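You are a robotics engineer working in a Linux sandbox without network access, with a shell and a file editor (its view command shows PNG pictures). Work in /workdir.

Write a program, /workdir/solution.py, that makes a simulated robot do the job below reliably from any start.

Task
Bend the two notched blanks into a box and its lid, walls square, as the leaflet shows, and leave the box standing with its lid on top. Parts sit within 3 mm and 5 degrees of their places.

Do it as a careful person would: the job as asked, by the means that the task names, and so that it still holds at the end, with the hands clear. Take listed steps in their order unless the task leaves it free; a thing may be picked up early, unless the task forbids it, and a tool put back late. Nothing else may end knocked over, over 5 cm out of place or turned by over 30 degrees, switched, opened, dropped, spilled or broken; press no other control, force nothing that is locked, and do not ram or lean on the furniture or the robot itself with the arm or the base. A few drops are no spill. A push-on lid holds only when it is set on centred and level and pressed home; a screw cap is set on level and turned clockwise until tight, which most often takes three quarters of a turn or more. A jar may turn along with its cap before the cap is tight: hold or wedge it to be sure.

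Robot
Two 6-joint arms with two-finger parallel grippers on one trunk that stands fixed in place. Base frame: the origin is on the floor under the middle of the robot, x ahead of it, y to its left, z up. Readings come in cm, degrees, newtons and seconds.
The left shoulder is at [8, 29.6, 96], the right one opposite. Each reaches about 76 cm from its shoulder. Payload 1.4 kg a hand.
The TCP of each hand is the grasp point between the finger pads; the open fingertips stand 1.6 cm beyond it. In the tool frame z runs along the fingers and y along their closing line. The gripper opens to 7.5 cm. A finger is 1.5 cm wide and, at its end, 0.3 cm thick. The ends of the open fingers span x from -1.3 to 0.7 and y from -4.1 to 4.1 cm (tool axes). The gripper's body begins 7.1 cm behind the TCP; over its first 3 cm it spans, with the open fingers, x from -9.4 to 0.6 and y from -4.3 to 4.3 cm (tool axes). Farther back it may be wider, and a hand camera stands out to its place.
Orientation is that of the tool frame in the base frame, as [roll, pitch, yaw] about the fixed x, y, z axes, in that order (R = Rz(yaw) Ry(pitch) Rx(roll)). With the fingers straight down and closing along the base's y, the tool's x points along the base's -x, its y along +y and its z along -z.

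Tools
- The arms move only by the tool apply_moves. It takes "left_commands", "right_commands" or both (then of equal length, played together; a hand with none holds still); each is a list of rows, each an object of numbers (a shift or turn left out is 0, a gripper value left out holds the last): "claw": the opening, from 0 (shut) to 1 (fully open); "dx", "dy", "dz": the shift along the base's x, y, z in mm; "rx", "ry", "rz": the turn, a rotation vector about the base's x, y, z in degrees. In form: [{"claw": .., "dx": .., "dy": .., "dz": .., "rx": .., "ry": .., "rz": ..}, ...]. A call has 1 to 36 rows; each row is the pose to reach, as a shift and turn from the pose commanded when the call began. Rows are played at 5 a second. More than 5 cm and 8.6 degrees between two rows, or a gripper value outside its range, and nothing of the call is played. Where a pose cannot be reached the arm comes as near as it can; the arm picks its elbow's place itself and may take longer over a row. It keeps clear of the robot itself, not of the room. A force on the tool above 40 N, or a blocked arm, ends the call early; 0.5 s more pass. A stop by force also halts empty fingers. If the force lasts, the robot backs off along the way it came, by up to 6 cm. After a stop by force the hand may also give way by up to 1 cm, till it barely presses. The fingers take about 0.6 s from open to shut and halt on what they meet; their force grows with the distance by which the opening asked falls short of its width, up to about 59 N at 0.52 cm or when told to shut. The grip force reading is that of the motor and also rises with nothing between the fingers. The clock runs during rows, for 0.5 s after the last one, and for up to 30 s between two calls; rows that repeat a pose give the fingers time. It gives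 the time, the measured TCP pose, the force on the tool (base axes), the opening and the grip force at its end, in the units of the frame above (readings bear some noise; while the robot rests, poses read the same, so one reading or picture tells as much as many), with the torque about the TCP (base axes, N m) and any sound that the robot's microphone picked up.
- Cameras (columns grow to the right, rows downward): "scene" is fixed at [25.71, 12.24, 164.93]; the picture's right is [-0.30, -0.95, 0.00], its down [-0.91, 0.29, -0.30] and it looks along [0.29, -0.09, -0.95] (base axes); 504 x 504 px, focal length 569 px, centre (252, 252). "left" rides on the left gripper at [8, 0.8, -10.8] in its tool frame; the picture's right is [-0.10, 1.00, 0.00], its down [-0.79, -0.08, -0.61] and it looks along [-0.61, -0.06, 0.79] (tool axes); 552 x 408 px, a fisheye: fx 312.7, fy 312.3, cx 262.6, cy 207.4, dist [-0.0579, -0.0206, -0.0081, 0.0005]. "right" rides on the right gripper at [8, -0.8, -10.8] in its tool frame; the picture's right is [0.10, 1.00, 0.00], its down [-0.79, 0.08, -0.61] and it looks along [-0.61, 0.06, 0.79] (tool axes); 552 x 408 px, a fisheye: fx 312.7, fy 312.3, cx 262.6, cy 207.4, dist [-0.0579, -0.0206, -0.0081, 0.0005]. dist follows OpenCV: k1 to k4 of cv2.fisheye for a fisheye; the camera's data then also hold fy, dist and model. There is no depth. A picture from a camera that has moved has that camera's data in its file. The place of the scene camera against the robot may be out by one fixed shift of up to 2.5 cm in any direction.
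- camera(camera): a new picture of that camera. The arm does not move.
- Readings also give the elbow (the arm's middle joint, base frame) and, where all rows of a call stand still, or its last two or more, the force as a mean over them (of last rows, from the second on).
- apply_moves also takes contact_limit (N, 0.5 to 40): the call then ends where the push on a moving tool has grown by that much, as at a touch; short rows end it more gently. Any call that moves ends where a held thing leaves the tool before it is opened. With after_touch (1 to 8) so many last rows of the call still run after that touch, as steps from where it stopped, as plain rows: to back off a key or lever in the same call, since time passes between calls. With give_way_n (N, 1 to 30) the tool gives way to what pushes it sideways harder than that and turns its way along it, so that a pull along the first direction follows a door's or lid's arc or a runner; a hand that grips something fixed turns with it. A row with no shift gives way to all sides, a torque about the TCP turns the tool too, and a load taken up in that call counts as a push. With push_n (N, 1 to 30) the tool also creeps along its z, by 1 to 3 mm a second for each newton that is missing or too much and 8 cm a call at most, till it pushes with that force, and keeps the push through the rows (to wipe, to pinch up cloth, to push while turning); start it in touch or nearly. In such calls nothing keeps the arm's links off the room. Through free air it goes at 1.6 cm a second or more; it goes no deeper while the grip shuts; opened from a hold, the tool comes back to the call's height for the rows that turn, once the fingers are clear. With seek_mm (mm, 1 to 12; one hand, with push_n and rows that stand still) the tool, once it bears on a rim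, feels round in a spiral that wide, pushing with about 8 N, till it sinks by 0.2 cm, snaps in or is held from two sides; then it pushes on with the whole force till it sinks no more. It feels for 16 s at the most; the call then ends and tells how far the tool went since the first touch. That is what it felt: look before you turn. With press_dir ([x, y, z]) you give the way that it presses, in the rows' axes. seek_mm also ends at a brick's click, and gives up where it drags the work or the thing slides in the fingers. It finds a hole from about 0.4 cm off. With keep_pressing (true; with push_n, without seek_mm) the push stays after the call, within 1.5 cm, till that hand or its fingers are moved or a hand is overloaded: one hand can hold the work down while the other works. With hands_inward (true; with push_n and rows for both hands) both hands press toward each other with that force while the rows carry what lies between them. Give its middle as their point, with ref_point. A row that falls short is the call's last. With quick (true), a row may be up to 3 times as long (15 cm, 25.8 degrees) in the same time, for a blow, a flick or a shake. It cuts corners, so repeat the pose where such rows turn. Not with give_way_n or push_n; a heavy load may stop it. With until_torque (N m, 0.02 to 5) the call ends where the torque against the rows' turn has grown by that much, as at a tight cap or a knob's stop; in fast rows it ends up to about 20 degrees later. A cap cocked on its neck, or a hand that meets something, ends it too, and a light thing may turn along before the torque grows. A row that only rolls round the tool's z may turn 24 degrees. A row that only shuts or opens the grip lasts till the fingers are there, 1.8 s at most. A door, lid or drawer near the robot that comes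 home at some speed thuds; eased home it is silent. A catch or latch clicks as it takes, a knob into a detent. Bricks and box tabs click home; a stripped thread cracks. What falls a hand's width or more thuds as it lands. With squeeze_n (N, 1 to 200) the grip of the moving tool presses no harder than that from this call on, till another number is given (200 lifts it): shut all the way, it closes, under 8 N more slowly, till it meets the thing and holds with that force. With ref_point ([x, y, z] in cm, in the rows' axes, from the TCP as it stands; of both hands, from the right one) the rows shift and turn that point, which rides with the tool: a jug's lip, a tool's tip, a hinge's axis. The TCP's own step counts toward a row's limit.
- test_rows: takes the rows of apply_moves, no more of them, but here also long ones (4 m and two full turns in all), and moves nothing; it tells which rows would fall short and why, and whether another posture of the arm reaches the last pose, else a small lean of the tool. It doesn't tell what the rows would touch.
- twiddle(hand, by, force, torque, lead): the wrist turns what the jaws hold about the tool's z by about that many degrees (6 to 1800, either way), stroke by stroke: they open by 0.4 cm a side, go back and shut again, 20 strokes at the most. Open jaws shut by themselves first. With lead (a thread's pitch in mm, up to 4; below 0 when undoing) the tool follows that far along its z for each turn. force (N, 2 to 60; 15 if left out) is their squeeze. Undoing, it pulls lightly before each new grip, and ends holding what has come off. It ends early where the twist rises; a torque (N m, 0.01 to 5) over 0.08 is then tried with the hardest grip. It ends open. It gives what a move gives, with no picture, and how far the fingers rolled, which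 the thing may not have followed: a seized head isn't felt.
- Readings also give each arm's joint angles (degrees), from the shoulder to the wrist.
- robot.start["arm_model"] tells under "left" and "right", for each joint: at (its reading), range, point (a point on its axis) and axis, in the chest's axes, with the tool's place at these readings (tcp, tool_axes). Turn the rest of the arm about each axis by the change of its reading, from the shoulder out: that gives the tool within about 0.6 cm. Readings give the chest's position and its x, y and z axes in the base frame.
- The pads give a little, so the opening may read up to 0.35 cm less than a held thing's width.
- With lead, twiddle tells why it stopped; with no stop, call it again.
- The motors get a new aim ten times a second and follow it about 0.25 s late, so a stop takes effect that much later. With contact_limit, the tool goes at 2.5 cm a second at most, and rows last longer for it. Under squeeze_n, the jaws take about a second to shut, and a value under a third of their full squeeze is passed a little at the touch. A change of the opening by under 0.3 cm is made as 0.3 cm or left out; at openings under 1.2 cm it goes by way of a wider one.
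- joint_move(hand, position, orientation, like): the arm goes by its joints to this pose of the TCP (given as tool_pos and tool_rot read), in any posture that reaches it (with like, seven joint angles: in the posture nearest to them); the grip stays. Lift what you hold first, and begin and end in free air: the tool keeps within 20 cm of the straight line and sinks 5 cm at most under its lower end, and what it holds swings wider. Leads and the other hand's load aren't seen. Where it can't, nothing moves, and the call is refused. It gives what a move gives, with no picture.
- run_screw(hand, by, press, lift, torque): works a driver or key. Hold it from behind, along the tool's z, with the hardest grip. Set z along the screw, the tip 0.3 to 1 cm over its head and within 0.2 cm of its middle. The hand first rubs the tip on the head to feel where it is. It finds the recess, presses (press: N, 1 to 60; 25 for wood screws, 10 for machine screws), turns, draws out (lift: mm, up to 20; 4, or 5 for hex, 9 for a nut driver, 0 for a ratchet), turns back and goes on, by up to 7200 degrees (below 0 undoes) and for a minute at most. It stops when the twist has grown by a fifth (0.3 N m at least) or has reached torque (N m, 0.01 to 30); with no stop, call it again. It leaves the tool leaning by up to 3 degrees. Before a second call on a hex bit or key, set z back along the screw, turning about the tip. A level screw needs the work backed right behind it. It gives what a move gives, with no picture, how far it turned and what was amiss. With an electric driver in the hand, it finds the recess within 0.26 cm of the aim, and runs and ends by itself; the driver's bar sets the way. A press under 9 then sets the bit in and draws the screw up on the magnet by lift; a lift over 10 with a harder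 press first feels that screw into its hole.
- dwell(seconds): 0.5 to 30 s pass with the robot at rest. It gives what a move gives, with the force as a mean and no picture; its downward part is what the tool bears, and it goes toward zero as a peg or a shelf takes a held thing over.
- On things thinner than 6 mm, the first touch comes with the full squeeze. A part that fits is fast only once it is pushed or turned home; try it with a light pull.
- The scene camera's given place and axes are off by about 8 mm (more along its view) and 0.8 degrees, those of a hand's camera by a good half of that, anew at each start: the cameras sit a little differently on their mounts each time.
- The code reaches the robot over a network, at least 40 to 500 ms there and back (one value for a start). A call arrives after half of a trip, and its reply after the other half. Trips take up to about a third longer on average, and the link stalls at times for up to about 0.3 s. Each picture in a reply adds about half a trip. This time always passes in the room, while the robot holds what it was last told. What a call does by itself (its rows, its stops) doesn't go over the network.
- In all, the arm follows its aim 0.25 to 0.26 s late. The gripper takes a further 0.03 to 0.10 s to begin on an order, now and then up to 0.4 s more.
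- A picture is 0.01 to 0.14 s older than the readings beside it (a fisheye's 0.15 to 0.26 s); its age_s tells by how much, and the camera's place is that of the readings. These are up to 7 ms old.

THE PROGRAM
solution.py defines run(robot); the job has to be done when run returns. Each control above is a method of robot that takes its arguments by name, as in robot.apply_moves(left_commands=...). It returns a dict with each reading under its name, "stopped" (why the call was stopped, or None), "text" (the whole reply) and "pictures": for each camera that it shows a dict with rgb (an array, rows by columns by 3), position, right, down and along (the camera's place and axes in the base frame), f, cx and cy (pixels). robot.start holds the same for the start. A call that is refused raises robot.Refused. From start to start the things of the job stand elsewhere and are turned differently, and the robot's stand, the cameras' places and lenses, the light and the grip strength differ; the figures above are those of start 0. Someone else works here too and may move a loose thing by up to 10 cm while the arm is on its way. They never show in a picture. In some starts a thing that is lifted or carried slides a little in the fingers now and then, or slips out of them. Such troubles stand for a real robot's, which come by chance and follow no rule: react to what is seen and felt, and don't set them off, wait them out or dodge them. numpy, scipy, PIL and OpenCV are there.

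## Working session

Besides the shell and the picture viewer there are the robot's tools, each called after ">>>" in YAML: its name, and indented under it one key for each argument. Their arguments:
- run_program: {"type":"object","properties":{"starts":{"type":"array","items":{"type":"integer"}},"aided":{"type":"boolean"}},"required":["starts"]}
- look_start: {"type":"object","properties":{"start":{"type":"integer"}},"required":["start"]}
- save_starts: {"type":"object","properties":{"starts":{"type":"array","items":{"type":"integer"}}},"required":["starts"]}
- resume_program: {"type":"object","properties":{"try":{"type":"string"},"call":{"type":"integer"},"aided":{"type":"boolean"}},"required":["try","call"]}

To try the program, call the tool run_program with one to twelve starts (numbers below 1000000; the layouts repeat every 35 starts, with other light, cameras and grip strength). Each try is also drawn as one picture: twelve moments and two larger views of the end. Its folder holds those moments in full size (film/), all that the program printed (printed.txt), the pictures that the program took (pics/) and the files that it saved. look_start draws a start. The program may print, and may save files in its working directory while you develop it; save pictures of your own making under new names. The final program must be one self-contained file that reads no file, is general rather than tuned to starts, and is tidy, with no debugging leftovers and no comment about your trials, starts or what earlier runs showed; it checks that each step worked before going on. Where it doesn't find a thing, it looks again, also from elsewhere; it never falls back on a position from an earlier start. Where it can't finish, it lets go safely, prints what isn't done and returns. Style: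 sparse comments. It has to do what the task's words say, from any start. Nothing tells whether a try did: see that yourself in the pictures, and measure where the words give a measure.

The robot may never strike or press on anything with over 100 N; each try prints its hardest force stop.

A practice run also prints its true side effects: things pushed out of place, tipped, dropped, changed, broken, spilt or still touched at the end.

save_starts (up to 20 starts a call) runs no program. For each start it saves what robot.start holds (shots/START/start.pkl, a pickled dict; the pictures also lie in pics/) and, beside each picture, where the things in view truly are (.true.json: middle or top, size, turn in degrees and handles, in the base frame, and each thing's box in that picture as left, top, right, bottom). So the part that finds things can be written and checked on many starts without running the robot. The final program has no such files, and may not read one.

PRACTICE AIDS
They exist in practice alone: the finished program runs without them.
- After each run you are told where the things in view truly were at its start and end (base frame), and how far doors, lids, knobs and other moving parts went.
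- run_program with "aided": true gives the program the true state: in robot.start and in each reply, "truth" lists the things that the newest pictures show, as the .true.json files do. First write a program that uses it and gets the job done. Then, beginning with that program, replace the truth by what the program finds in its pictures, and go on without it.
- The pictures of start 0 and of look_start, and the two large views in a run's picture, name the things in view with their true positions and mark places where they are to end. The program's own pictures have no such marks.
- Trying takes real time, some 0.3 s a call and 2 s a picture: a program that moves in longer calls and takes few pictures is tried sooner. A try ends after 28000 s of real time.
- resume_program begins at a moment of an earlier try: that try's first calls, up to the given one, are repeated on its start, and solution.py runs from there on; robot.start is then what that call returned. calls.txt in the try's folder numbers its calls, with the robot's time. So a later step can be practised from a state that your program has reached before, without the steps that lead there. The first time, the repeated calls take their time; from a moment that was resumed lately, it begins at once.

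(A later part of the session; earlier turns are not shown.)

```bash
cd /workdir; cat src/g_job.py
```

```text
# ---------------------------------------------------------------- the job

OUTLOOKS = ((35, 17, 93, 0), (38, 14, 90, 25), (33, 24, 95, 30), (40, 20, 95, -20), (29, 15, 92, -10), (36, 28, 91, -35))
GENTLE, FIRM = 14, 25  # newtons of grip; a firm one bends the walls in, unless it is near the floor or the block backs them
STEEP, SQUARE = 51, 86.5  # the jaws slide off walls that are less than steep
DRAG = 1.8  # newtons that slide a block, for each cm of its height


class Job:
    def __init__(self, robot):
        self.rig = Rig(robot)
        self.world = World(self.rig)
        self.left, self.right = self.rig.arms
        self.box, self.lid = self.world.trays
        self.troubles = Trouble, robot.Refused

    def rest_pose(self, arm):
        return shift(30, arm.sign * 36, 95) @ turn(y=-12) @ DOWN

    def travel(self, arm, T, gap=None):
        """Moves through free air to T, by the shortest of a few routes that keeps clear."""
        world, other = self.world, self.rig.other(arm)
        theirs, start, width = arm_spheres(other, other.joints, other.gap), arm.pose, max(arm.gap, gap or 0)
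        load = world.load(arm)
        if arm.solve(T)[1] < 0:
            raise Trouble(f"the {arm.side} hand cannot reach")

        def raised(T, height):
            back = unit(vec(*arm.points[0][:2], 0) - T[:3, 3] * vec(1, 1, 0))
            poses = [shift(*(UP * height + back * height * part)) @ T for part in (0.3, 0.7, 1.2)]
            return next((P for P in poses if arm.solve(P)[1] > 4), poses[0])

        def joints(stops):
            qs = [arm.solve(P)[0] for P in [start] + stops]
            return np.vstack([np.linspace(a, b, int(np.abs(b - a).max() / 4) + 3)[1:] for a, b in zip(qs, qs[1:])])

        rest, best = self.rest_pose(arm), None
        routes = [[T]] + [[raised(start, a), raised(T, b), T] for a, b in ((2, 2), (5, 2), (2, 5), (5, 5), (9, 9))]
        routes += [[raised(start, h), rest, raised(T, h), T] for h in (3, 7)]
        for k, stops in enumerate(routes):
            q = joints(stops)
            spheres = arm_spheres(arm, q, width, load)
            free = np.minimum(world.room(spheres, carried=load), apart(spheres, theirs))
            ends = np.minimum(free[0] + 0.3 * norm(spheres[0][:, 0] - spheres[0][0, 0]), free[-1] + 0.3 * norm(spheres[0][:, 0] - spheres[0][-1, 0]))
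            cost = 0.1 * k + 10 * np.maximum(np.minimum(ends - 0.2, 2.2) - free, 0).max() + 100 * (min(arm.solve(P)[1] for P in stops) < 1)
            if best is None or cost < best[0]:
                best = (cost, q, k, free.min())
        if best[0] > 3: note('  travel', arm.side, float(best[0]), best[2], float(best[3]))  # dev
        done = self.rig.move({arm: arm.aims(arm.chain(best[1])[0])}, gap=gap)
        if done and arm.adrift:
            arm.anchor()
        self.check_grip(arm)
        if not done:
            raise Trouble(f"the {arm.side} arm was stopped on its way")

    def park(self, *arms):
        for arm in arms:
            if arm.adrift or norm(between(arm.pose, self.rest_pose(arm))) > 6:
                self.travel(arm, self.rest_pose(arm))

    def calibrate(self):
        """Finds each hand camera's true place on its gripper from the fingers in its picture."""
        mounts = {arm: [] for arm in self.rig.arms}
        for x, y, z, lean in ((33, 28, 93, 10), (36, 24, 89, 10), (31, 20, 88, 20), (39, 30, 88, 0), (34, 33, 88, 15)):
            todo = [arm for arm in mounts if len(mounts[arm]) < 2]
            if not todo:
                break
            self.rig.move({arm: [shift(x, arm.sign * y, z) @ turn(y=-lean) @ DOWN] for arm in todo}, step=3, gap=7.5)
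            for arm in todo:
                view = self.world.picture(arm.side)
                arm.given_mount = inv(arm.reading) @ view.pose
                mount = find_mount(view, arm.given_mount, arm.gap)
                if mount is not None:
                    mounts[arm].append(between(arm.given_mount, mount))
        for arm, found in mounts.items():
            if not found:
                raise Trouble(f"the {arm.side} camera does not see its fingers")
            note('mount', *found)  # dev
            arm.mount = nudge(arm.given_mount, np.mean(found, 0))

    def survey(self):
        """Looks over the bench with the empty hands until each part that lies there has been seen twice."""
        world, taken = self.world, []
        arms = [arm for arm in self.rig.arms if world.load(arm) is None]
        seen = {tray: 0 for tray in world.trays if tray.holder is None}
        for k, (x, y, z, yaw) in enumerate(OUTLOOKS):
            for arm in arms:
                inward = 0 if len(arms) == 2 else 12
                self.travel(arm, shift(x, 4 + arm.sign * (y - inward), z) @ turn(z=-arm.sign * yaw) @ turn(y=-12) @ DOWN, 0)
            views = {arm: world.view(arm) for arm in arms}
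            for tray in seen:
                if tray.seat is not None and not k:
                    world.loosen(tray, yaw=2, xy=0.5)
                if k == 3 and not seen[tray] and tray.vacated is None and tray.folded:
                    tray.vacated, tray.side_known = tray.pose, False
                for arm in arms[::1 if tray is self.box else -1]:
                    if tray is self.box and world.covered:
                        world.observe(arm, views[arm], tray, 0.75)
                        seen[tray] = 2 * (seen[self.lid] > 0)
                    elif tray.seat is not None and world.observe(arm, views[arm], tray, 0.7):
                        seen[tray] += 1
                    elif seen[tray] < 2 and tray.vacated is None and (k or tray.seat is None) and world.find(arm, views[arm], tray):
                        seen[tray] = 1
                if k and not seen[tray] and tray.vacated is not None:
                    seen[tray] = int(world.find_fallen(views, taken[-2:], tray, 4 + 3 * k))
            for arm in arms:
                views[arm].pose = arm.pose @ arm.mount
            taken += views.values()
            if k and min(seen.values(), default=2) >= 2 and (world.baulk is not None or world.find_baulk(taken)):
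                return world.find_room(taken)
        raise Trouble("not found: " + (" and ".join(tray.name for tray in seen if seen[tray] < 2) or "the timber behind the blanks"))

    def hover(self, tray, poses_of, gap=0.0, away=UP):
        """Brings the hands to just short of the poses that `poses_of` gives for the tray, and looks."""
        world, missed = self.world, 0
        for _ in range(5):
            goals = {arm: frame(away * min(1.2 + 2 * world.doubt(arm, tray), 5)) @ T for arm, T in poses_of().items()}
            for arm, T in goals.items():
                self.travel(arm, T, gap)
            ahead = {arm: between(arm.pose, T)[3:] for arm, T in poses_of().items()}
            world.loosen(tray, yaw=0.3, xy=0.05)
            if not any([world.look(arm, tray) for arm in goals]):
                missed += 1
                world.loosen(tray, yaw=3, xy=0.6)
                if missed == 2:
                    break
            elif all(norm(between(arm.pose, T)[3:] - ahead[arm]) < 0.4 for arm, T in poses_of().items()):
                return
        raise Trouble(f"lost sight of the {tray.name}")

    def press(self, pushes, angles, goals, forces, rows=3):
        """Aims each fingertip at the goal for its flap, with a force that leans a little toward the hinge."""
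        normals = {arm: push.normal((angles[arm] + goals[arm]) / 2 + 4) for arm, push in pushes.items()}
        return self.rig.move({arm: [arm.aims(push.pose(goals[arm], push.bias), -forces[arm] * normals[arm], push.tip)]
                              for arm, push in pushes.items()}, rows=rows)

    def follow(self, tray, pushes):
        """Looks while the hands press, and tells how each one touches its flap."""
        world = self.world
        world.loosen(tray, yaw=0.5, xy=0.1)
        for arm, push in pushes.items():
            world.swing(tray, push.flap, push.progress(arm.pose).angle, 8)
            world.unsettle(arm)
        for arm in pushes:
            world.look(arm, tray)
        touches = {arm: push.progress(arm.pose) for arm, push in pushes.items()}
        for arm, t in touches.items(): note('   ', arm.side[0], 'at', float(t.angle), 'r', float(t.lever), 'hold', float(t.hold), t.stray[:2].round(1), 'F', (pushes[arm].axes(t.angle) @ (arm.force @ tray.pose[:3, :3])).round(), '|', told(tray) if arm is self.right else tray.angles.round())  # dev
        return touches

    def stroke(self, tray, pushes):
        """Bends two flaps on in steps, as long as both fingertips stay in place. Tells whether they got there."""
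        angle = {arm: tray.angles[push.flap] for arm, push in pushes.items()}
        force = {arm: min(0.7 * push.needed(angle[arm]), 20) for arm, push in pushes.items()}
        goal, slipped, done, history = dict(angle), [], False, []
        for arm, push in pushes.items():
            push.bias, push.reached = push.bias / 2, angle[arm]
            arm.slide(push.pose(angle[arm], 0.4 * UP))
            arm.settle(push.pose(angle[arm], 0.4 * UP))
        self.rig.move({arm: [arm.aims(push.pose(angle[arm], -0.25 * UP))] for arm, push in pushes.items()}, rows=3)
        for step in range(20):
            if not self.press(pushes, angle, goal, force, rows=3 if step else 5):
                break
            touches, strayed, stride = self.follow(tray, pushes), False, 14
            for arm, push in pushes.items():
                touch, normal, most = touches[arm], push.normal(touches[arm].angle), tray.bearable[push.flap]
                felt, needed = arm.force @ normal, push.force_at(touch.lever)
                slipped += [arm] * int(touch.hold < 0)
                strayed |= touch.hold < 0.2 or needed > min(1.6 * push.needed(touch.angle), 1.1 * most) or felt > 35
                back = 0.6 * np.clip(touch.stray - np.clip(touch.stray, -0.08, 0.08), -0.6, 0.6)
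                push.bias = np.clip(push.bias - back, (np.clip((touch.angle - 80) / 35, -1, 0), -1, -1), 1)
                more = np.clip(0.5 * np.radians(goal[arm] - touch.angle) * touch.lever * (normal @ arm.stiffness(arm.joints) @ normal), -3, 3)
                if not step or touch.angle < min(angle[arm] + 3, goal[arm] - 5):
                    more, stride = max(more, 2, 0.2 * force[arm] * (not step)), 9
                force[arm] += min(more, 1.5 * needed + 3 - felt, most - felt)
                angle[arm] = touch.angle
                if push.flap in ENDS and step > 2 and felt > needed + 1 and touch.angle < min(7, touches[self.rig.other(arm)].angle - 8):
                    tray.resting, strayed = push.flap, True
                if felt > 0.7 * needed:
                    push.reached = max(push.reached, touch.angle)
            behind = [angle[arm] for arm, push in pushes.items() if angle[arm] < min(PUSHED_TO[push.flap] - 5, 74)]
            done = not behind and not slipped
            history.append(sum(angle.values()))
            stalled = step > 6 and history[-1] < history[-5] + 5
            if done or strayed or stalled:
                tray.bearable = np.minimum(tray.bearable + 1.2 * (stalled and not done), 33)
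                break
            goal = {arm: max(min(min(behind) + stride, PUSHED_TO[push.flap] + 2), angle[arm]) for arm, push in pushes.items()}
        home = done and all(push.flap in ENDS for push in pushes.values())
        if home:
            self.press_home(pushes, force, touches)
            touches = self.follow(tray, pushes)
            angle = {arm: touch.angle for arm, touch in touches.items()}
            done = home = all(touch.angle > 76 and touch.hold > 0 for touch in touches.values())
        self.let_up(pushes, angle, slipped)
        for arm, push in pushes.items():
            self.world.swing(tray, push.flap, *((88.5, 3) if home else (angle[arm], 7 if done else 18)))
            self.world.unsettle(arm, fresh=True)
        self.world.loosen(tray, yaw=2, xy=0.4)
        return done

    def let_up(self, pushes, angles, slipped):
        """Takes the fingers off the flaps by way of the rims, as a tip that has dug in would lift the blank.
        One that has slipped off backs out along itself."""
        paths = {}
        for arm, push in pushes.items():
            way, _, off = push.axes(min(angles[arm], 90)) @ push.tray.pose[:3, :3].T
            past = way * np.clip(push.progress(arm.pose).hold + 0.5, 0.5, 1.3)
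            steps = np.array([0 * UP, past + 0.4 * off, past + 0.4 * off, past + 1.8 * off, 2 * off + 0.7 * push.tray.wall * UP])
            height = apply(inv(push.tray.pose) @ arm.pose, FINGER_SKIN)[:, 2].min() + push.tray.block_height
            steps[:, 2] = np.maximum(steps[:, 2], min(0.4 - height, 0))
            paths[arm] = arm.aims(frame(-vec(0, 1.8, 1.8, 1.8, 4)[:, None] * arm.pose[:3, 2] if arm in slipped else steps) @ arm.pose)
        self.rig.move(paths, rows=3)

    def press_home(self, pushes, force, touches):
        """Presses both end walls against the block, with more than the force that bends them."""
        wanted = {arm: min(1.2 * push.force_at(touches[arm].lever) + 4, 7.3 * push.tray.wall, 21) for arm, push in pushes.items()}
        square = dict.fromkeys(pushes, 90)
        self.press(pushes, square, square, {arm: min(force[arm], wanted[arm] - 4) for arm in pushes}, rows=4)
        for _ in range(9):
            short = {arm: wanted[arm] - arm.force @ push.normal(90) for arm, push in pushes.items()}
            note('    home', [round(float(v)) for v in wanted.values()], [round(float(v), 1) for v in short.values()], told(pushes[self.left].tray))  # dev
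            extra = {arm: arm.yielding(arm.joints, -np.clip(short[arm], 0, 2.5) * push.normal(90), push.tip) for arm, push in pushes.items()}
            if max(short.values()) < 0.7 or not self.rig.move({arm: [arm.chain(arm.solve(arm.aim)[0] + extra[arm])[0]] for arm in pushes}, rows=2):
                break

    def fold(self, tray, flaps):
        pushes = plan_fold(self.world, tray, flaps)
        self.park(*pushes)
        self.hover(tray, lambda: {arm: push.pose(tray.angles[push.flap]) for arm, push in pushes.items()})
        done = self.stroke(tray, pushes)
        note('  bent', done, told(tray), tray.angles.round(), *[p.bias[:2] for p in pushes.values()])  # dev
        if not done or flaps is ENDS:
            self.park(*pushes)
            self.survey()

    def straddle(self, arm, tray, grip):
        """Brings the open jaws over the tray."""
        axis = 1 + np.abs(grip[1:3, 2]).argmax()
        away = -np.sign(grip[axis, 2]) * tray.pose[:3, axis]
        self.hover(tray, lambda: {arm: frame(away * tray.grip_depth) @ tray.pose @ grip}, 7.5, away)
        before = frame(away * (tray.grip_depth + 0.5)) @ tray.pose @ grip
        arm.slide(before)
        arm.settle(before)
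        if not arm.slide(tray.pose @ grip, 0.6) or between(arm.pose, tray.pose @ grip)[3:] @ away < -0.8:
            arm.slide(before)
            raise Trouble(f"the fingers met the {tray.name}")
< truncated lines 249-316 >
...ed), arm.force, arm.gap, tray.pose[:2, 3], told(tray))  # dev
        self.withdraw(arm, tray)
        self.world.loosen(tray, yaw=4, xy=0.5, z=0.1)
        if not self.world.look(arm, tray):
            self.survey()
        note('  slewn', tray.pose[:3, 3], heading(tray.pose), told(tray))  # dev

    def recentre(self, tray):
        """Slides the blank along its block until the flap that lay on the block overhangs again."""
        way, tray.resting = frame(0.9 * OUTWARD[tray.resting]), None
        arm, grip = plan_visit(self.world, tray, *grips_on(tray, False, tray.grip_depth, (0,)))
        self.park(self.rig.other(arm))
        self.clasp(arm, tray, grip, GENTLE)
        goal = tray.pose @ way @ inv(tray.pose) @ arm.pose
        arm.slide(goal, 0.3)
        arm.settle(goal, 0.1)
        tray.pose = tray.pose @ way
        self.withdraw(arm, tray)
        self.world.loosen(tray, yaw=2, xy=0.4)
        self.world.look(arm, tray)
        note('  recentred', told(tray))  # dev

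    # ---- carrying

    def check_grip(self, arm):
        """Notices a tray that has slipped out, or has turned in the fingers; that one is laid down."""
        tray = self.world.load(arm)
        if tray is None or arm.gap > 2 * tray.reach[LEFT] - 0.8:
            return
        self.world.hand_over(tray, None)
        tray.side_known = False
        arm.jaws(0, GENTLE)
        if arm.gap > 1:
            self.lay_down(arm, tray)
        arm.jaws(7.5)
        raise Trouble(f"the {tray.name} slipped in the {arm.side} hand")

    def lay_down(self, arm, tray):
        """Lowers whatever is in the hand until the bench bears it, at the nearest free spot."""
        world = self.world
        tray.pose = shift(z=50) @ tray.pose
        spots, cost = free_spots(world, tray, False)
        hands = shift(z=8) @ spots @ turn(y=-10) @ DOWN
        costs = cost + rate_poses(world, arm, hands, None) + norm((hands - arm.pose)[:, :2, 3]) / 10
        self.travel(arm, hands[costs.argmin()])
        self.lower(arm, 7 + tray.wall)
        tray.pose = spots[costs.argmin()]
        arm.jaws(7.5)
        arm.slide(shift(z=7) @ arm.pose)

    def see_grip(self, arm):
        """Measures how the tray sits in the fingers, where it may have slid or swung; tells whether it was seen."""
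        world = self.world
        tray, view = world.load(arm), world.view(arm)
        world.loosen(tray, 2, 2, 0.25, 0.25)
        fit = world.match(arm, view, tray)[0]
        swung = arm.pose @ turn(y=np.arange(-60, 61, 12)) @ tray.seat if fit.share < 0.75 else []
        return world.choose({arm: view}, tray, swung, (5, 5, 0.8, 0.8), 0.7, 1.3 * fit.merit + 5) or world.observe(arm, view, tray)

    def clasp(self, arm, tray, grip, force):
        self.straddle(arm, tray, grip)
        arm.jaws(0, force)
        note('  grasp', round(arm.gap * 100), self.rig.state[arm.side + '_finger_force'], arm.force, told(tray))  # dev
        excess = arm.gap - 2 * tray.reach[LEFT]
        if not -0.08 < excess < 0.7:
            self.withdraw(arm, tray)
            if -0.3 < excess < 0 and tray.folded and tray.vacated is None:  # the bare block
                tray.vacated, tray.seat, tray.side_known = tray.pose, None, False
            raise Trouble(f"the {arm.side} hand missed the {tray.name}")

    def grasp(self, arm, tray, grip):
        self.clasp(arm, tray, grip, GENTLE if grip[2, 2] > 0 else FIRM)
        self.world.hand_over(tray, arm)

    def pick(self, tray, arm, grip):
        """Lifts the tray clear. Its walls drag on the block, and it would jam if the wrist gave way to that."""
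        self.park(self.rig.other(arm))
        self.grasp(arm, tray, grip)
        start, top, pull = arm.pose, apply(tray.pose, tray.hull())[:, 2].max(), 3
        for rise in np.arange(0.3, tray.wall + 2.2, 0.6):
            if not self.rig.move({arm: [arm.aims(shift(z=rise) @ start, pull * UP, tray.seat[:3, 3])]}, rows=2):
                break
            pull = np.clip(-arm.force[2], 1.5, 9)
            note('    lift', float(rise), between(start, arm.pose), arm.force @ tray.pose[:3, :3], told(tray)[20:])  # dev
        for _ in range(4):
            self.check_grip(arm)
            self.see_grip(arm)
            clear = apply(tray.pose, tray.hull())[:, 2].min() - top
            note('  picked', float(clear), slant(tray.pose), arm.force, told(tray))  # dev
            if clear > 0.6:
                return
            arm.slide(frame(-1.2 * np.sign(tray.pose[2, 0]) * tray.pose[:3, 0] * (1, 1, 0)) @ arm.pose)  # unhooks the low end
            arm.slide(shift(z=1.5 - clear) @ arm.pose, 0.4)
        self.lower(arm, 8)
        self.release(arm, tray)
        raise Trouble(f"the {tray.name} does not come free")

    def lower(self, arm, depth, force=5):
        """Goes down until something bears the hand; tells whether it did within that depth."""
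        for _ in range(int(depth / 0.25) + 1):
            if not self.rig.move({arm: [shift(z=-0.25) @ arm.aim]}) or arm.force[2] > force:
                self.check_grip(arm)
                return True
        return False

    def release(self, arm, tray):
        self.world.hand_over(tray, None)
        self.withdraw(arm, tray)

    def set_down(self, tray, spot):
        arm, world = tray.holder, self.world
        self.park(self.rig.other(arm))
        self.travel(arm, shift(z=2.5) @ spot @ inv(tray.seat))
        self.see_grip(arm)
        arm.slide(shift(z=1) @ spot @ inv(tray.seat))
        arm.settle(shift(z=1) @ spot @ inv(tray.seat), 0.15)
        self.check_grip(arm)
        if not self.lower(arm, 3.5):
            raise Trouble(f"nothing bears the {tray.name}")
        note('  landed', arm.force, between(spot, tray.pose), told(tray))  # dev
        world.hand_over(tray, None)
        world.place(tray, frame([*tray.pose[:2, 3], spot[2, 3]], spot[:3, :3]), 0.3, 3, 0.6, 0.4)
        self.withdraw(arm, tray)
        if not world.look(arm, tray):
            raise Trouble(f"the {tray.name} is not where it was set down")
        note('  set down', tray.pose[:3, 3], heading(tray.pose), told(tray))  # dev

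    def move_aside(self, tray):
        """Stands the tray on a free part of the bench, the same side up."""
        if tray.holder is None:
            self.pick(tray, *plan_carrying(self.world, tray)[:2])
        self.set_down(tray, plan_carrying(self.world, tray)[2])

    def turn_over(self, tray):
        """One hand passes the tray to the other, which sets it down the other way up."""
        if tray.holder is None:
            self.pick(tray, *plan_turn(self.world, tray)[:2])
        giver, give, meet, take, spot = plan_turn(self.world, tray)
        taker = self.rig.other(giver)
        note('turn', giver.side, meet[:3, 3], spot[:3, 3], heading(spot))  # dev
        self.park(taker)
        self.travel(giver, meet @ give)
        self.see_grip(giver)
        self.grasp(taker, tray, take)
        self.withdraw(giver, tray)
        self.park(giver)
        self.check_grip(taker)
        self.see_grip(taker)
        self.set_down(tray, spot)

    def feel_side(self, tray):
        """Finds out which side of a fallen tray is up, by whether the shut fingers sink into it."""
        arm, grip = plan_visit(self.world, tray, *grips_on(tray, tray.rim_up, -0.6, (0,), 16))
        self.park(self.rig.other(arm))
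        self.hover(tray, lambda: {arm: tray.pose @ grip})
        arm.slide(tray.pose @ grip)
        if self.lower(arm, 1.9) == tray.rim_up:
            tray.pose = tray.pose @ tray.face(True)
        tray.side_known = True
        arm.slide(shift(z=4) @ arm.pose)
        note('  felt', tray.name, tray.rim_up, told(tray))  # dev

    def tip_over(self, tray):
        """Pinches a tray that lies on a long wall, and leans it over until it falls flat."""
        arm, grip, leant = plan_tipping(self.world, tray)
        self.park(self.rig.other(arm))
        self.straddle(arm, tray, grip)
        arm.jaws(0, GENTLE / 2)
        arm.slide(shift(z=2) @ arm.pose)
        arm.slide(leant @ grip)
        arm.jaws(tray.wall + 1.5)
        arm.slide(arm.pose @ shift(z=-tray.grip_depth - 2))
        tray.pose, tray.side_known = leant, False
        self.retreat()
        self.survey()

    def orient(self, tray, rim_up):
        """Gets a tray to lie, or to hang in a hand, with the wanted side up."""
        if tray.holder is None and tray.on_side:
            self.tip_over(tray)
            if tray.on_side:
                raise Trouble(f"the {tray.name} lies on its side")
        if not tray.side_known:
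            self.feel_side(tray)
        if tray.rim_up != rim_up:
            self.turn_over(tray)

    def cover(self):
        """Hooks one corner of the tilted lid over the box, and draws the box along while levelling the lid."""
        world, box, lid = self.world, self.box, self.lid
        if lid.holder is None:
            self.pick(lid, *plan_covering(world)[:2])
        arm, _, way, steps = plan_covering(world)
        self.park(self.rig.other(arm))

        def hand(step):
            return lid_seat(box.pose @ way, box) @ step @ inv(lid.seat)

        seen = []
        for step in steps[:len(APPROACH)]:
            self.travel(arm, hand(step))
            self.see_grip(arm)
            world.loosen(box, yaw=0.5, xy=0.1)
            seen.append(world.look(arm, box))
            note('  over', seen, world.doubt(arm, box), told(lid)[20:42], told(box)[20:42])  # dev
            if not any(seen) and len(seen) == 2:
                raise Trouble("lost sight of the box")
        for step in steps[len(APPROACH):]:
            arm.slide(hand(step), 0.4)
            arm.settle(hand(step), 0.1, 2)
            self.check_grip(arm)
            note('  entry', between(hand(step), arm.pose), arm.force.round(), told(lid)[20:42], told(box)[20:42])  # dev
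        home = hand(np.eye(4))[2, 3]
        for x, y, yaw in ((0, 0, 0), (0.3, 0.3, 2), (-0.3, 0.3, -2), (-0.3, -0.3, 2), (0.3, -0.3, -2)):
            self.rig.move({arm: [nudge(arm.aim, vec(0, 0, yaw, x, y, 0.3))]})
            self.lower(arm, 3)
            note('  home', float(arm.pose[2, 3] - home), told(lid), told(box))  # dev
            if arm.pose[2, 3] < home + 0.75:
                break
        else:
            arm.slide(shift(z=4) @ arm.pose, 0.4)
            raise Trouble("the lid does not go on")
        self.release(arm, lid)
        world.place(box, frame([*lid.pose[:2, 3], box.pose[2, 3]], box.pose[:3, :3]), 0.3, 3, 0.4, 0.3)
        world.place(lid, lid_seat(box.pose, box), 4, 3, 0.4, 0.7)

    # ---- the whole

    @property
    def box_stands(self):
        box = self.box
        upright = box.holder is None and box.side_known and box.rim_up and slant(box.pose) < 5
        return upright and box.pose[2, 3] < self.world.bench + 1.5

    @property
    def lid_is_on(self):
        rise = self.lid.pose[2, 3] - self.box.pose[2, 3] - self.box.wall
        note('  lid on?', float(rise), slant(self.lid.pose), told(self.lid))  # dev
        return self.box_stands and self.world.covered and not self.lid.rim_up and slant(self.lid.pose) < 4 and abs(rise) < 0.9

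    def form(self, tray):
        """Bends the long walls, then the end walls, for which the block is turned so that both hands get behind them."""
        for _ in range(14):
            if tray.angles[LONG].min() < STEEP + 3:
                self.fold(tray, LONG)
            elif tray.angles[LONG].min() < SQUARE:
                self.squeeze(tray)
            elif tray.resting is not None:
                self.recentre(tray)
            elif tray.angles[ENDS].min() < SQUARE:
                if not tray.crosswise:
                    tray.home = tray.pose if tray.home is None else tray.home
                    self.slew(tray)
                self.fold(tray, ENDS)
            else:
                note('formed', tray.name, tray.angles.round(1), told(tray))  # dev
                tray.formed = True
                return
        raise Trouble(f"the walls of the {tray.name} are not square")

    def assemble(self):
        world, box, lid = self.world, self.box, self.lid

        def awkward():
            return not self.box_stands or rate_covering(world, box.pose @ BOTH_WAYS)[0].min() > 24

        if (lid.holder is not None or world.covered) and awkward():
            self.move_aside(lid)
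            self.survey()
        self.orient(box, True)
        if not self.box_stands:
            self.move_aside(box)
        self.orient(lid, False)
        if not world.covered and lid.holder is None and awkward():
            self.move_aside(box)
        self.cover()
        self.survey()
        if not self.lid_is_on:
            raise Trouble("the lid is not down on the box")

    def work(self):
        if any(arm.mount is None for arm in self.rig.arms):
            self.calibrate()
        self.survey()
        for tray in self.world.trays:
            note(tray.name, tray.pose[:3, 3], heading(tray.pose), tray.angles.round())  # dev
            if not tray.formed:
                self.form(tray)
            if tray.vacated is None and tray.home is not None and tray.crosswise:
                self.slew(tray)
        if not self.lid_is_on:
            self.assemble()
        self.park(*self.rig.arms)

    def retreat(self):
        for arm in self.rig.arms:
            with suppress(Trouble):
                self.check_grip(arm)
            if arm.pose[2, 3] < self.world.bench + 12:
                arm.slide(shift(z=3) @ arm.pose)
        for arm in sorted(self.rig.arms, key=lambda arm: self.world.load(arm) is not None):
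            self.park(arm)

    def give_up(self):
        """Puts down what the hands hold: on a free spot, or else on its block."""
        for tray in self.world.trays:
            arm = tray.holder
            with suppress(*self.troubles):
                if arm is not None:
                    self.set_down(tray, plan_carrying(self.world, tray)[2])
            with suppress(*self.troubles):
                if tray.holder is not None:
                    self.travel(arm, frame(tray.block[:3, 3] + 8 * UP) @ turn(y=-12) @ DOWN)
                    self.lower(arm, 13)
                    self.release(arm, tray)
        with suppress(*self.troubles):
            self.retreat()

    def run(self):
        for attempt in range(10):
            try:
                if attempt:
                    self.retreat()
                self.work()
                return print("Done: the box stands with its lid on.")
            except self.troubles as trouble:
                print(f"Looking again: {trouble}.")
                note('TROUBLE', trouble, told(self.box), '|', told(self.lid))  # dev
        self.give_up()
        unbent = [f"the walls of the {tray.name} are not all bent square" for tray in self.world.trays if tray.angles.min() < 85]
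        print("Not done:", "; ".join(unbent + ["the lid is not seen to be on the standing box"]))


def run(robot):
    Job(robot).run()
```

```bash
cd /workdir; sed -n 245,320p src/g_job.py
```

```text
        arm.settle(before)
        if not arm.slide(tray.pose @ grip, 0.6) or between(arm.pose, tray.pose @ grip)[3:] @ away < -0.8:
            arm.slide(before)
            raise Trouble(f"the fingers met the {tray.name}")
        arm.settle(tray.pose @ grip, 0.12, 1)

    def withdraw(self, arm, tray):
        """Opens the jaws and backs out past the tray's walls."""
        arm.jaws(7.5)
        way = tray.pose[:3, 2]
        arm.slide(frame(-np.sign(way @ arm.pose[:3, 2]) * way * (tray.wall + 1.5)) @ arm.pose)

    def squeeze(self, tray):
        """Presses the long walls square between the jaws. Both fingers have to meet their walls at once,
        and bear down on them while they slant, or the blank rolls off its block."""
        world, width, deepest = self.world, 2 * tray.reach[LEFT], min(tray.wall, 3)
        out = 1 / np.tan(np.radians(np.clip(tray.angles[LONG], 45, 89)))
        arm, grip = plan_visit(world, tray, *grips_on(tray, False, deepest - 0.3, np.arange(-5, 5.1), 24))
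        grip = shift(z=-apply(grip, FINGER_SKIN)[:, 2].min() - 0.4) @ grip
        self.park(self.rig.other(arm))
        for play in (7.5 - width, 1.1, 0.7):
            even = play / 2 * (out[0] - out[1]) / out.sum()
            safe = np.clip(even, 0.25 - play / 2, play / 2 - 0.25)
            if play > 1.1:
                self.straddle(arm, tray, shift(y=safe) @ grip)
            else:
                arm.slide(tray.pose @ shift(y=safe) @ grip)
                arm.jaws(width + play)
            if tray.angles[LONG].min() < STEEP:
                return self.withdraw(arm, tray)
            bears = self.lower(arm, deepest - 0.7)
            note('  bear', bears, play, float(apply(inv(tray.pose) @ arm.pose, FINGER_SKIN)[:, 2].min()), tray.angles[LONG], arm.force, told(tray))  # dev
            if bears:
                break
        self.rig.move({arm: [tray.pose @ shift(y=2 * (even - safe), z=-0.9 * bears) @ inv(tray.pose) @ arm.aim]}, rows=2)
        note('  bear+', arm.force, told(tray))  # dev
        arm.jaws(0)
        if -0.4 < arm.gap - width < -0.025:  # one side of the floor has lifted, so the walls are askew
            note('  askew', round(100 * arm.gap), told(tray))  # dev
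            self.withdraw(arm, tray)
            arm.jaws(width - 1.4)
            self.lower(arm, 5, 24)
            note('  flat', arm.force, told(tray))  # dev
            arm.slide(tray.pose @ shift(z=deepest + 0.5) @ grip)
            arm.jaws(7.5)
            arm.slide(tray.pose @ grip)
            arm.jaws(0)
        square = abs(arm.gap - width - 0.03) < 0.14
        note('  squeezed', round(100 * arm.gap), self.rig.state[arm.side + '_finger_force'], arm.force, told(tray))  # dev
        self.withdraw(arm, tray)
        world.loosen(tray, yaw=2, xy=0.3)
        for flap in LONG:
            world.swing(tray, flap, *((90, 2) if square else (tray.angles[flap], 15)))
        world.look(arm, tray)
        if not square:
            self.survey()

    def slew(self, tray):
        """Takes blank and block between the jaws and turns them on the bench."""
        arm, grip, moves = plan_slewing(self.world, tray)
        self.park(self.rig.other(arm))
        self.clasp(arm, tray, grip, FIRM)
        held = inv(tray.pose) @ arm.pose
        for move in moves:
            if not np.allclose(move, np.eye(4)):
                goal, drag = tray.pose @ move, DRAG * tray.block_height * np.sign(move[1, 3]) * tray.pose[:3, 1]
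                self.rig.move({arm: arm.aims(line(arm.pose, goal @ held, 0.6), drag)})
                reached = inv(goal) @ arm.pose @ inv(held)
                tray.pose = goal @ shift(y=reached[1, 3]) @ turn(z=heading(reached))
                arm.slide(tray.pose @ held)
                arm.settle(tray.pose @ held, 0.1, 2)
                note('  slewed', between(np.eye(4), reached), arm.force, arm.gap, tray.pose[:2, 3], told(tray))  # dev
        self.withdraw(arm, tray)
        self.world.loosen(tray, yaw=4, xy=0.5, z=0.1)
        if not self.world.look(arm, tray):
            self.survey()
```

```bash
cd /workdir; cat src/f_plan.py
```

```text
# ---------------------------------------------------------------- planning

FINGER_SKIN = np.array([(x, s * y, z) for z in np.r_[1.56:0:-0.25, -0.3:-3.6:-0.4] for s in (-1, 1)
                        for x, y in np.linspace(*finger_corners(z), int(3.2 - 1.1 * min(z, 1)))])
PUSHED_TO = (90, 62, 90, 62)  # the jaws finish the long walls
Touch = namedtuple("Touch", "angle lever hold stray")


class Push:
    """One or many fingertip strokes on a flap. A row of `form` holds the tool's lean about x and y, its yaw,
    how far it turns with the flap, and the touching point's place from the hinge and along it."""

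    def __init__(self, tray, flap, form):
        self.tray, self.flap, self.form = tray, flap, form
        self.bias, self.reached = np.zeros(3), tray.angles[flap]
        x, y, yaw, self.follow, self.radius, self.along = form.T
        self.R = (turn(x, y) @ turn(z=yaw) @ DOWN)[..., :3, :3]
        ends = FINGER_SKIN[FINGER_SKIN[:, 2] > TIP]
        low = np.exp(-self.axes(30)[2] @ self.turned(30) @ (ends - TIP_MIDDLE).T / 0.15)
        self.tip = low @ ends / low.sum(-1, keepdims=True)

    def axes(self, angle):
        way, face = (v[self.flap] for v in self.tray.axes(np.full(4, angle)))
        return np.stack([way, HINGE[self.flap % 2], face])

    def turned(self, angle):
        return rot(HINGE[self.flap] * (self.follow * angle)[..., None]) @ self.R

    def touch(self, r, u, h, tilt=5, slack=0.2):
        """From the fingers' points in the flap's axes: the lowest height over the flap; the lever of that touch,
        should the hand tilt so far toward the hinge; and how far the fingers can slide before they slip off."""
        wall, span = self.tray.wall, self.tray.span[self.flap]
        h = np.where((r > -0.15) & (r < wall + 0.1) & (np.abs(u) < span + 0.1), h, 9)
        lever = np.take_along_axis(r, (h + np.radians(tilt) * r).argmin(-1)[..., None], -1)[..., 0]
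        hold = np.where(h < h.min(-1, keepdims=True) + slack, np.minimum(wall - r, span - np.abs(u)), -1).max(-1)
        return h.min(-1), np.maximum(lever, 0.3 * wall), hold

    def contact(self, angle, tilt=5, slack=0.2):
        r, u, h = np.moveaxis(self.axes(angle) @ self.turned(angle) @ (FINGER_SKIN.T - self.tip[..., None]), -2, 0)
        return self.touch(r + self.radius[..., None], u + self.along[..., None], h, tilt, slack)

    def pose(self, angle, off=0 * UP):
        place = np.stack([self.radius, self.along, SHEET / 2 - self.contact(angle)[0]], -1) + off
        tip = self.tray.reach[self.flap] * OUTWARD[self.flap] + place @ self.axes(angle)
        return self.tray.pose @ frame(tip, self.turned(angle)) @ frame(-self.tip)

    def normal(self, angle):
        """Against the push, which keeps a downward part so that the blank stays on its block."""
        return self.tray.pose[:3, :3] @ self.axes(min(angle, 82))[2]

    def needed(self, angle):
        return self.force_at(self.contact(angle)[1])

    def force_at(self, lever):
        return self.tray.torque[self.flap] / lever

    def progress(self, T):
        """The flap's angle under a tool at T, its lever and foothold, and how far the tip has strayed."""
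        P = apply(inv(self.tray.pose) @ T, np.vstack([FINGER_SKIN, self.tip])) - self.tray.reach[self.flap] * OUTWARD[self.flap]
        polar = P @ OUTWARD[self.flap] - 1j * P[:, 2]
        on = (abs(polar) > 0.45 * self.tray.wall) & (abs(polar) < self.tray.wall + 0.2) & (abs(P @ HINGE[self.flap]) < self.tray.span[self.flap] + 0.2)
        angle = max(np.degrees(np.angle(polar[on]).max(initial=-1)), self.reached - 5)
        r, u, h = self.axes(angle) @ P.T
        height, lever, hold = self.touch(r, u, h, slack=0.33)
        return Touch(angle, lever, hold if height < 0.4 else -1, vec(r[-1] - self.radius, u[-1] - self.along, 0))


def rate_pushes(world, arm, push):
    """The cost of each stroke, and the arm's spheres along it."""
    tray, flap = push.tray, push.flap
    others, costs, bodies = sheet_solids(tray, flap) + [block_solid(tray)], [], []
    for angle in np.linspace(0, PUSHED_TO[flap], 3):
        T, force, axes = push.pose(angle), np.minimum(push.needed(angle), 60), push.axes(angle) @ tray.pose[:3, :3].T
        q, room = arm.solve(T)
        lead, K = arm.yielding(q, -force[:, None] * axes[2]), axes @ arm.stiffness(q) @ axes.T
        room = np.minimum(room, np.minimum(q + lead - arm.limits[:, 0], arm.limits[:, 1] - q - lead).min(-1))
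        spheres = arm_spheres(arm, q, 0)
        cost = (norm(lead) / 22) ** 2 + 4 * lack(room - 2, 10) + 6 * lack(world.room(spheres, tray) - 0.3, 1.8)
        cost += 6 * lack((distance(arm_spheres(arm, q + lead, 0)[0], [TRUNK]) - spheres[1]).min(1) - 0.3, 1.8)
        cost += 2 * lack(distance(spheres[0][:, 6:FINGERS.stop], others).min(1) + 0.1, 0.5)
        cost += (K[:, :2, 2] / K[:, 2:, 2]) ** 2 @ vec(3, 1.5) * (1.3 - angle / 90)  # a wrong force makes the tip slide
        cost += sum(0.4 * (tray.wall / push.contact(angle, tilt)[1]) ** 2 for tilt in (0, 8, 16))
        cost += 6 * lack(push.contact(angle, slack=0.03)[2], 0.35)
        costs.append(cost + (force / 17) ** 2 + 12 * lack(push.contact(angle)[2], 0.35 + 0.2 * tray.wall))
        bodies.append(spheres[0])
    cost = (np.max(costs, 0) + np.mean(costs, 0)) / 2 + 0.3 * (push.along / 3) ** 2
    # Under a heavy load a fingertip digs in if it stands upright on the sheet or leans far over sideways.
    x, y, _ = np.stack([push.axes(angle)[2] @ push.turned(angle) for angle in np.linspace(0, PUSHED_TO[flap], 9)]).T
    digging = 12 * lack(np.hypot(np.minimum(x + 0.15, 0), y), 0.36) + 60 * np.maximum(abs(y) - 0.4, 0) ** 2
    cost += digging.max(1) * (tray.torque[flap] > 20 * tray.wall) + 12 * np.maximum(x + 0.05, 0).max(1)
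    return cost, np.stack(bodies, 1), spheres[1]


def plan_pushes(world, arm, tray, flap):
    """Good strokes for each of five places along the flap, by random search and refinement."""
    rng, count = world.rng, 8000
    lean = 68 * rng.random(count) ** 0.6 * np.exp(2j * np.pi * rng.random(count))
    places = np.linspace(-1, 1, 5) * min(tray.span[flap] - 1.3, 4.5)
    forms = np.c_[lean.real, lean.imag, rng.uniform(-180, 180, count), rng.uniform(-0.1, 0.8, count),
                  tray.wall - rng.uniform(0.3, 1, count), rng.choice(places, count)]
    kept = []
    for scale in (1, 0.6, 0.3):
        push = Push(tray, flap, forms)
        forms = forms[np.min([arm.solve(push.pose(a))[1] for a in (0, PUSHED_TO[flap])], 0) > 1]
        if len(forms):
            cost, bodies, radii = rate_pushes(world, arm, Push(tray, flap, forms))
            best = [k for place in places for k in [k for k in np.argsort(cost) if forms[k, 5] == place][:16]]
            kept += [(cost[k], forms[k], bodies[k], radii) for k in best]
            forms = np.repeat(forms[best], 15, 0)
            forms = forms + scale * vec(7, 7, 14, 0.12, 0.12, 0) * rng.standard_normal(forms.shape)
    return sorted(kept, key=lambda row: row[0])


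def plan_fold(world, tray, flaps):
    """A stroke for each hand, on opposite flaps and in line, so that the two hold the blank for each other."""
    best, (left, right) = (60,), world.rig.arms
    for a, b in (flaps, flaps[::-1]):
        theirs = plan_pushes(world, right, tray, b)
        for cost, form, body, radii in plan_pushes(world, left, tray, a):
            some = [row for row in theirs if row[1][5] == form[5] and cost + row[0] < best[0]]
            if some:
                bodies = np.stack([row[2] for row in some])
                free = np.min([apart((bodies[:, k], radii), (body[k], radii)) for k in range(3)], 0)
                total = cost + np.array([row[0] for row in some]) + 5 * lack(free - 0.6, 2.5)
                if total.min() < best[0]:
                    best = (total.min(), {left: Push(tray, a, form), right: Push(tray, b, some[total.argmin()][1])})
                    why = (float(cost), float(some[total.argmin()][0]), float(free[total.argmin()]))  # dev
    if len(best) == 1:
        raise Trouble(f"no clear way to bend the walls of the {tray.name}")
    note('plan', tray.name, np.array(why).round(1), *[f"{p.flap} {p.form.round(1).tolist()} N {p.needed(0):.0f}/{p.needed(PUSHED_TO[p.flap]):.0f} m {max([m for m in range(-12, 32, 2) if p.contact(PUSHED_TO[p.flap], m)[1] > 0.6 * tray.wall], default=-99)}" for p in best[1].values()])  # dev
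    return best[1]


def rate_poses(world, arm, T, touched, limit=40):
    """The cost of poses of the open hand, by the joints' room and the arm's distance from things."""
    q, room = arm.solve(T)
    cost = 4 * lack(room - 2, 20)
    some = cost < limit
    cost[some] += 6 * lack(world.room(arm_spheres(arm, q[some], 7.5), touched) - 0.3, 1.8)
    return cost


def grips_on(tray, from_rim, depth, places=(-1, 0, 1), most_lean=40):
    """Grips across the long walls, in the tray's frame, and what each costs by itself."""
    x, lean, way = (v.ravel() for v in np.meshgrid(places, np.arange(-most_lean, most_lean + 1, 8), (0, 180)))
    grips = tray.face(from_rim) @ shift(x, 0, -depth) @ turn(y=lean) @ turn(z=way) @ DOWN @ frame(-TIP_MIDDLE)
    beyond_view = apply(inv(grips), tray.hull())[..., 0].max(-1) - 9
    return grips, (lean / 35) ** 2 + (x / 4) ** 2 + (np.maximum(beyond_view, 0) / 2.5) ** 2


def carrying_grips(tray, from_rim, places=(-1, 0, 1)):
    """Grips whose fingertips are near the floor, where the walls are stiff."""
    return grips_on(tray, from_rim, tray.grip_depth if from_rim else 1.4, places)


def rate_visits(world, arm, tray, poses, grips):
    """The cost of coming down to each grip at each pose of the tray."""
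    T = np.reshape(poses, (-1, 1, 4, 4)) @ grips
    return np.maximum(rate_poses(world, arm, T, tray), 4 * lack(arm.solve(shift(z=tray.wall + 2.5) @ T)[1] - 2, 20))


def cheapest(costs, what):
    if not np.size(costs) or np.min(costs) > 30:
        raise Trouble(f"no clear way to {what}")
    note('  cheapest', what, float(np.min(costs)))  # dev
    return np.unravel_index(np.argmin(costs), np.shape(costs))


def plan_visit(world, tray, grips, cost):
    """The empty hand and the one of these grips that are easiest."""
    costs = [cost + rate_visits(world, arm, tray, tray.pose, grips)[0] + 99 * (world.load(arm) is not None) for arm in world.rig.arms]
    i, k = cheapest(costs, f"reach the {tray.name}")
    return world.rig.arms[i], grips[k]


def plan_slewing(world, tray):
    """How to turn a block crosswise, or back home once its blank is folded: the hand, its grip, and a move sideways,
    a turn and another move sideways. Moved lengthwise, the blank would leave its block behind."""
    headings = vec(heading(tray.home)) if tray.folded else np.arange(70, 111, 10.0)
    turns = (np.r_[headings, headings + 180] - heading(tray.pose) + 180) % 360 - 180
    before, by, after = (v.reshape(-1, 1) for v in np.meshgrid(np.arange(-6, 6.1, 1.5), turns[abs(turns) < 125], np.arange(-6, 6.1, 1.5)))
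    part = np.arange(-1, 8) / 6
    ways = tray.pose @ shift(y=before * (part >= 0)) @ turn(z=by * np.clip(part, 0, 1)) @ shift(y=after * (part > 1))
    (x, y), goals, others = tray.reach[:2], ways[:, -1], world.solids([tray])
    foot = cuboid((-x, x), (-y, y), (-tray.block_height,) * 2)[::4]
    outline = np.vstack([tray.points(tray.angles)[::12], tray.hull()[::2], foot])
    cost = 6 * lack(distance(apply(ways[:, 1:], outline), others).min((1, 2)) - 0.2, 1.3)
    cost += 3 * lack(world.bareness(apply(goals, foot)), 2).mean(1) + ((before / 5) ** 2 + (after / 5) ** 2 + (by / 100) ** 2)[:, 0]
    if tray.folded:
        cost += (norm((goals - tray.home)[:, :2, 3]) / 2) ** 2
    else:
        hands = np.vstack([cuboid((s * (x + 1), s * (x + 3.5 + out)), (-y, y), (z, z))[::4]
                           for s in (-1, 1) for out, z in ((0, -tray.wall), (3, 1.5))])
        cost += 5 * lack(distance(apply(goals, hands), others).min(1) + 0.5, 3) + 4 * lack(world.bareness(apply(goals, hands)), 1.5).mean(1)
        cost += ((abs(heading(tray.pose) + by[:, 0]) - 90) / 22) ** 2
    some = np.argsort(cost)[:150]
    grips, grip_cost = grips_on(tray, False, tray.grip_depth, (0,))
    costs = [cost[some, None] + grip_cost + 99 * (world.load(arm) is not None)
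             + rate_visits(world, arm, tray, ways[some][:, [0, 1, 4, 7, 8]], grips).reshape(len(some), 5, -1).max(1) for arm in world.rig.arms]
    i, j, k = cheapest(costs, f"turn the block of the {tray.name}")
    note('slew', world.rig.arms[i].side, tray.name, float(before[some[j], 0]), float(by[some[j], 0]), float(after[some[j], 0]), float(cost[some[j]]))  # dev
    return world.rig.arms[i], grips[k], (shift(y=before[some[j], 0]), turn(z=by[some[j], 0]), shift(y=after[some[j], 0]))


def plan_tipping(world, tray):
    """For a tray on its side: the hand, its grip from floor to rim, and the tray's pose when leant over."""
    up = np.sign(tray.pose[2, 1])
    top, foot = shift(0, vec(up, -up) * tray.reach[LEFT], -tray.wall / 2)
    grips, cost = grips_on(tray, False, tray.grip_depth)
    grips = top @ turn(x=-90 * up) @ grips
    leant = shift(z=0.4 * tray.wall + 0.6) @ tray.pose @ foot @ turn(x=vec(-58, 58)) @ inv(foot)
    landing = apply(leant @ top, cuboid((-6, 6), (0, 2 * up), (0, 0))) * (1, 1, 0) + UP * world.bench
    free = np.minimum(world.bareness(landing) + 1, distance(landing, world.solids([tray])))
    cost = cost + 8 * lack(np.maximum(free, 0), 3).max(-1)[:, None]
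    costs = [cost + rate_visits(world, arm, tray, tray.pose, grips) + rate_poses(world, arm, leant[:, None] @ grips, tray)
             + 99 * (world.load(arm) is not None) for arm in world.rig.arms]
    i, j, k = cheapest(costs, f"tip the {tray.name} over")
    return world.rig.arms[i], grips[k], leant[j]


def standing(world, tray, rim_up):
    return shift(z=world.bench + SHEET / 2 + (0 if rim_up else tray.wall)) @ turn(x=180 * rim_up)


def rate_carrying(world, tray, goals):
    """The cost, by arm, goal and grip, of moving the tray with the same side up; and the grips."""
    if tray.holder is not None:
        grips = inv(tray.seat)[None]
        return [rate_visits(world, arm, tray, goals, grips) + 99 * (arm is not tray.holder) for arm in world.rig.arms], grips
    grips, cost = carrying_grips(tray, tray.rim_up)
    return [cost + rate_visits(world, arm, tray, tray.pose, grips) + rate_visits(world, arm, tray, goals, grips) for arm in world.rig.arms], grips


def free_spots(world, tray, rim_up):
    """Poses in which the tray could stand on the bench, with their costs."""
    x, y, yaw = (v.ravel() for v in np.meshgrid(np.arange(22, 60, 2.0), np.arange(-20, 42, 2.0), np.arange(-90, 90, 15)))
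    spots = shift(x, y) @ turn(z=yaw) @ standing(world, tray, rim_up)
    cost = 6 * lack(world.margin(apply(spots, tray.hull()[::4])).min(-1) - 1.5, 5) + ((x - 38) / 25) ** 2 + ((y - 8) / 25) ** 2
    chosen = []
    for k in np.argsort(cost)[:3000]:
        if cost[k] < 8 and len(chosen) < 40 and all(np.hypot(x[k] - x[j], y[k] - y[j]) + abs(yaw[k] - yaw[j]) / 8 > 5 for j in chosen):
            chosen.append(k)
    return np.concatenate([spots[chosen], spots[chosen] @ turn(z=180)]), np.tile(cost[chosen], 2)


def plan_carrying(world, tray):
    """The hand, its grip, and a spot to stand the tray on, the same side up."""
    spots, cost = free_spots(world, tray, tray.rim_up)
    costs, grips = rate_carrying(world, tray, spots)
    i, j, k = cheapest(np.array(costs) + cost[:, None], f"set the {tray.name} down")
    return world.rig.arms[i], grips[k], spots[j]


def lid_seat(box_pose, box):
    return box_pose @ turn(x=180) @ shift(z=box.wall + SHEET / 2)


# The lid's way onto the box: its roll, pitch and yaw, and its low corner's offset and depth below the rim.
APPROACH = ((12, 5, 1.5, 1, 6.5, -3), (12, 5, 1.5, 1.5, 3.5, -1.6), (12, 5, 1.5, 0.5, 0.5, -0.8))
ENTRY = ((12, 5, 1.5, 0.5, 0.5, 0.65), (12, 5, 1.5, -0.6, 0.4, 0.65), (12, 0, 1, -0.9, 0.2, 0.7), (12, 0, 0, -1, -0.6, 0.7),
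         (0, 0, 0, -1, -1.1, 0.9))


def lid_way(lid, grip, side):
    """Those poses, from the lid's seat, with the low corner at the camera's end of the lid."""
    end = np.sign(apply(grip, (8, 0, -10.8))[0])
    corner = vec(end * lid.reach[FAR], side * lid.reach[LEFT], -lid.wall)
    roll, pitch, yaw, x, y, depth = np.array(APPROACH + ENTRY).T
    return shift(corner[0] + end * x, corner[1] + side * y, -depth) @ turn(-side * roll, end * pitch, -end * side * yaw) @ frame(-corner)


def rate_covering(world, box_poses):
    """The cost of putting the lid on, by arm, side of its low corner, pose of the box and grip; and the grips."""
    seats = lid_seat(box_poses, world.box)
    costs, grips = rate_carrying(world, world.lid, seats)
    ways = np.array([[lid_way(world.lid, grip, side)[[0, 2, -1]] @ grip for grip in grips] for side in (-1, 1)])
    hands = seats[:, None, None] @ ways[:, None]
    return np.array([cost + 4 * lack(arm.solve(hands)[1].min(-1) - 2, 15) for arm, cost in zip(world.rig.arms, costs)]), grips


def plan_covering(world):
    """The hand, its grip on the lid, the way round that the lid goes on, and its poses on the way."""
    costs, grips = rate_covering(world, world.box.pose @ BOTH_WAYS)
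    i, side, way, k = cheapest(costs, "carry the lid to the box")
    return world.rig.arms[i], grips[k], BOTH_WAYS[way], lid_way(world.lid, grips[k], 2 * side - 1)


def plan_turn(world, tray):
    """How one hand passes the tray to the other, which sets it down the other way up: the giver, its grip,
    the tray's pose at the meeting, the taker's grip, and the spot."""
    from_rim = tray.rim_up
    spots, spot_cost = free_spots(world, tray, not from_rim)
    if tray is world.box and len(spots):
        covering = rate_covering(world, spots)[0].min((0, 1, 3))
        spot_cost = spot_cost + np.tile(np.minimum(covering.reshape(2, -1).min(0), 10), 2)
    cheapest(spot_cost, f"set the {tray.name} down")
    gives, give_cost = carrying_grips(tray, from_rim) if tray.holder is None else (inv(tray.seat)[None], np.zeros(1))
    takes, take_cost = carrying_grips(tray, not from_rim, np.arange(-5, 5.1))
    rng, plans, costs = world.rng, [], []
    for giver in [tray.holder] if tray.holder else world.rig.arms:
        taker = world.rig.other(giver)
        picking = give_cost + (0 if tray.holder else rate_visits(world, giver, tray, tray.pose, gives)[0])
        setting = take_cost + spot_cost[:, None] + rate_visits(world, taker, tray, spots, takes)
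        g, t = (rng.choice(len(c), 60000, p=np.exp(c.min() - c) / np.exp(c.min() - c).sum()) for c in (picking / 1.5, setting.min(0) / 1.5))
        meet = frame(rng.uniform((26, -10, world.bench + 9), (46, 20, world.bench + 24), (60000, 3)), Rotation.random(60000, rng).as_matrix())
        for scale in (1, 0.5, 0.25):
            poses = meet @ gives[g], meet @ takes[t], meet @ takes[t] @ shift(z=-6)
            cost = picking[g] + setting.min(0)[t] + (meet[:, 2, 3] - world.bench) / 8
            cost += 2 * lack(np.maximum(world.margin(meet[:, :3, 3] * (1, 1, 0) + UP * world.bench), 0), 8)
            cost += sum(4 * lack(arm.solve(T)[1] - 2, 25) for arm, T in zip((giver, taker, taker), poses))
            some = np.argsort(cost)[:400]
            mine, theirs = (arm_spheres(arm, arm.solve(T[some])[0], 7.5) for arm, T in zip((giver, taker), poses))
            gap = np.array([apart((a, mine[1]), (b, theirs[1])) for a, b in zip(mine[0], theirs[0])])
            cost = cost[some] + 8 * lack(gap - 0.8, 1.8) + sum(4 * lack(world.room(s, carried=tray) - 1, 3) for s in (mine, theirs))
            best = some[np.argsort(cost)[:40]]
            plans.append((giver, gives[g[best[0]]], meet[best[0]], takes[t[best[0]]], spots[setting[:, t[best[0]]].argmin()]))
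            costs.append(cost.min())
            g, t = np.repeat(g[best], 60), np.repeat(t[best], 60)
            meet = nudge(np.repeat(meet[best], 60, 0), scale * vec(12, 12, 12, 3, 3, 3) * rng.standard_normal((2400, 6)))
    return plans[cheapest(costs, f"turn the {tray.name} over")[0]]
```

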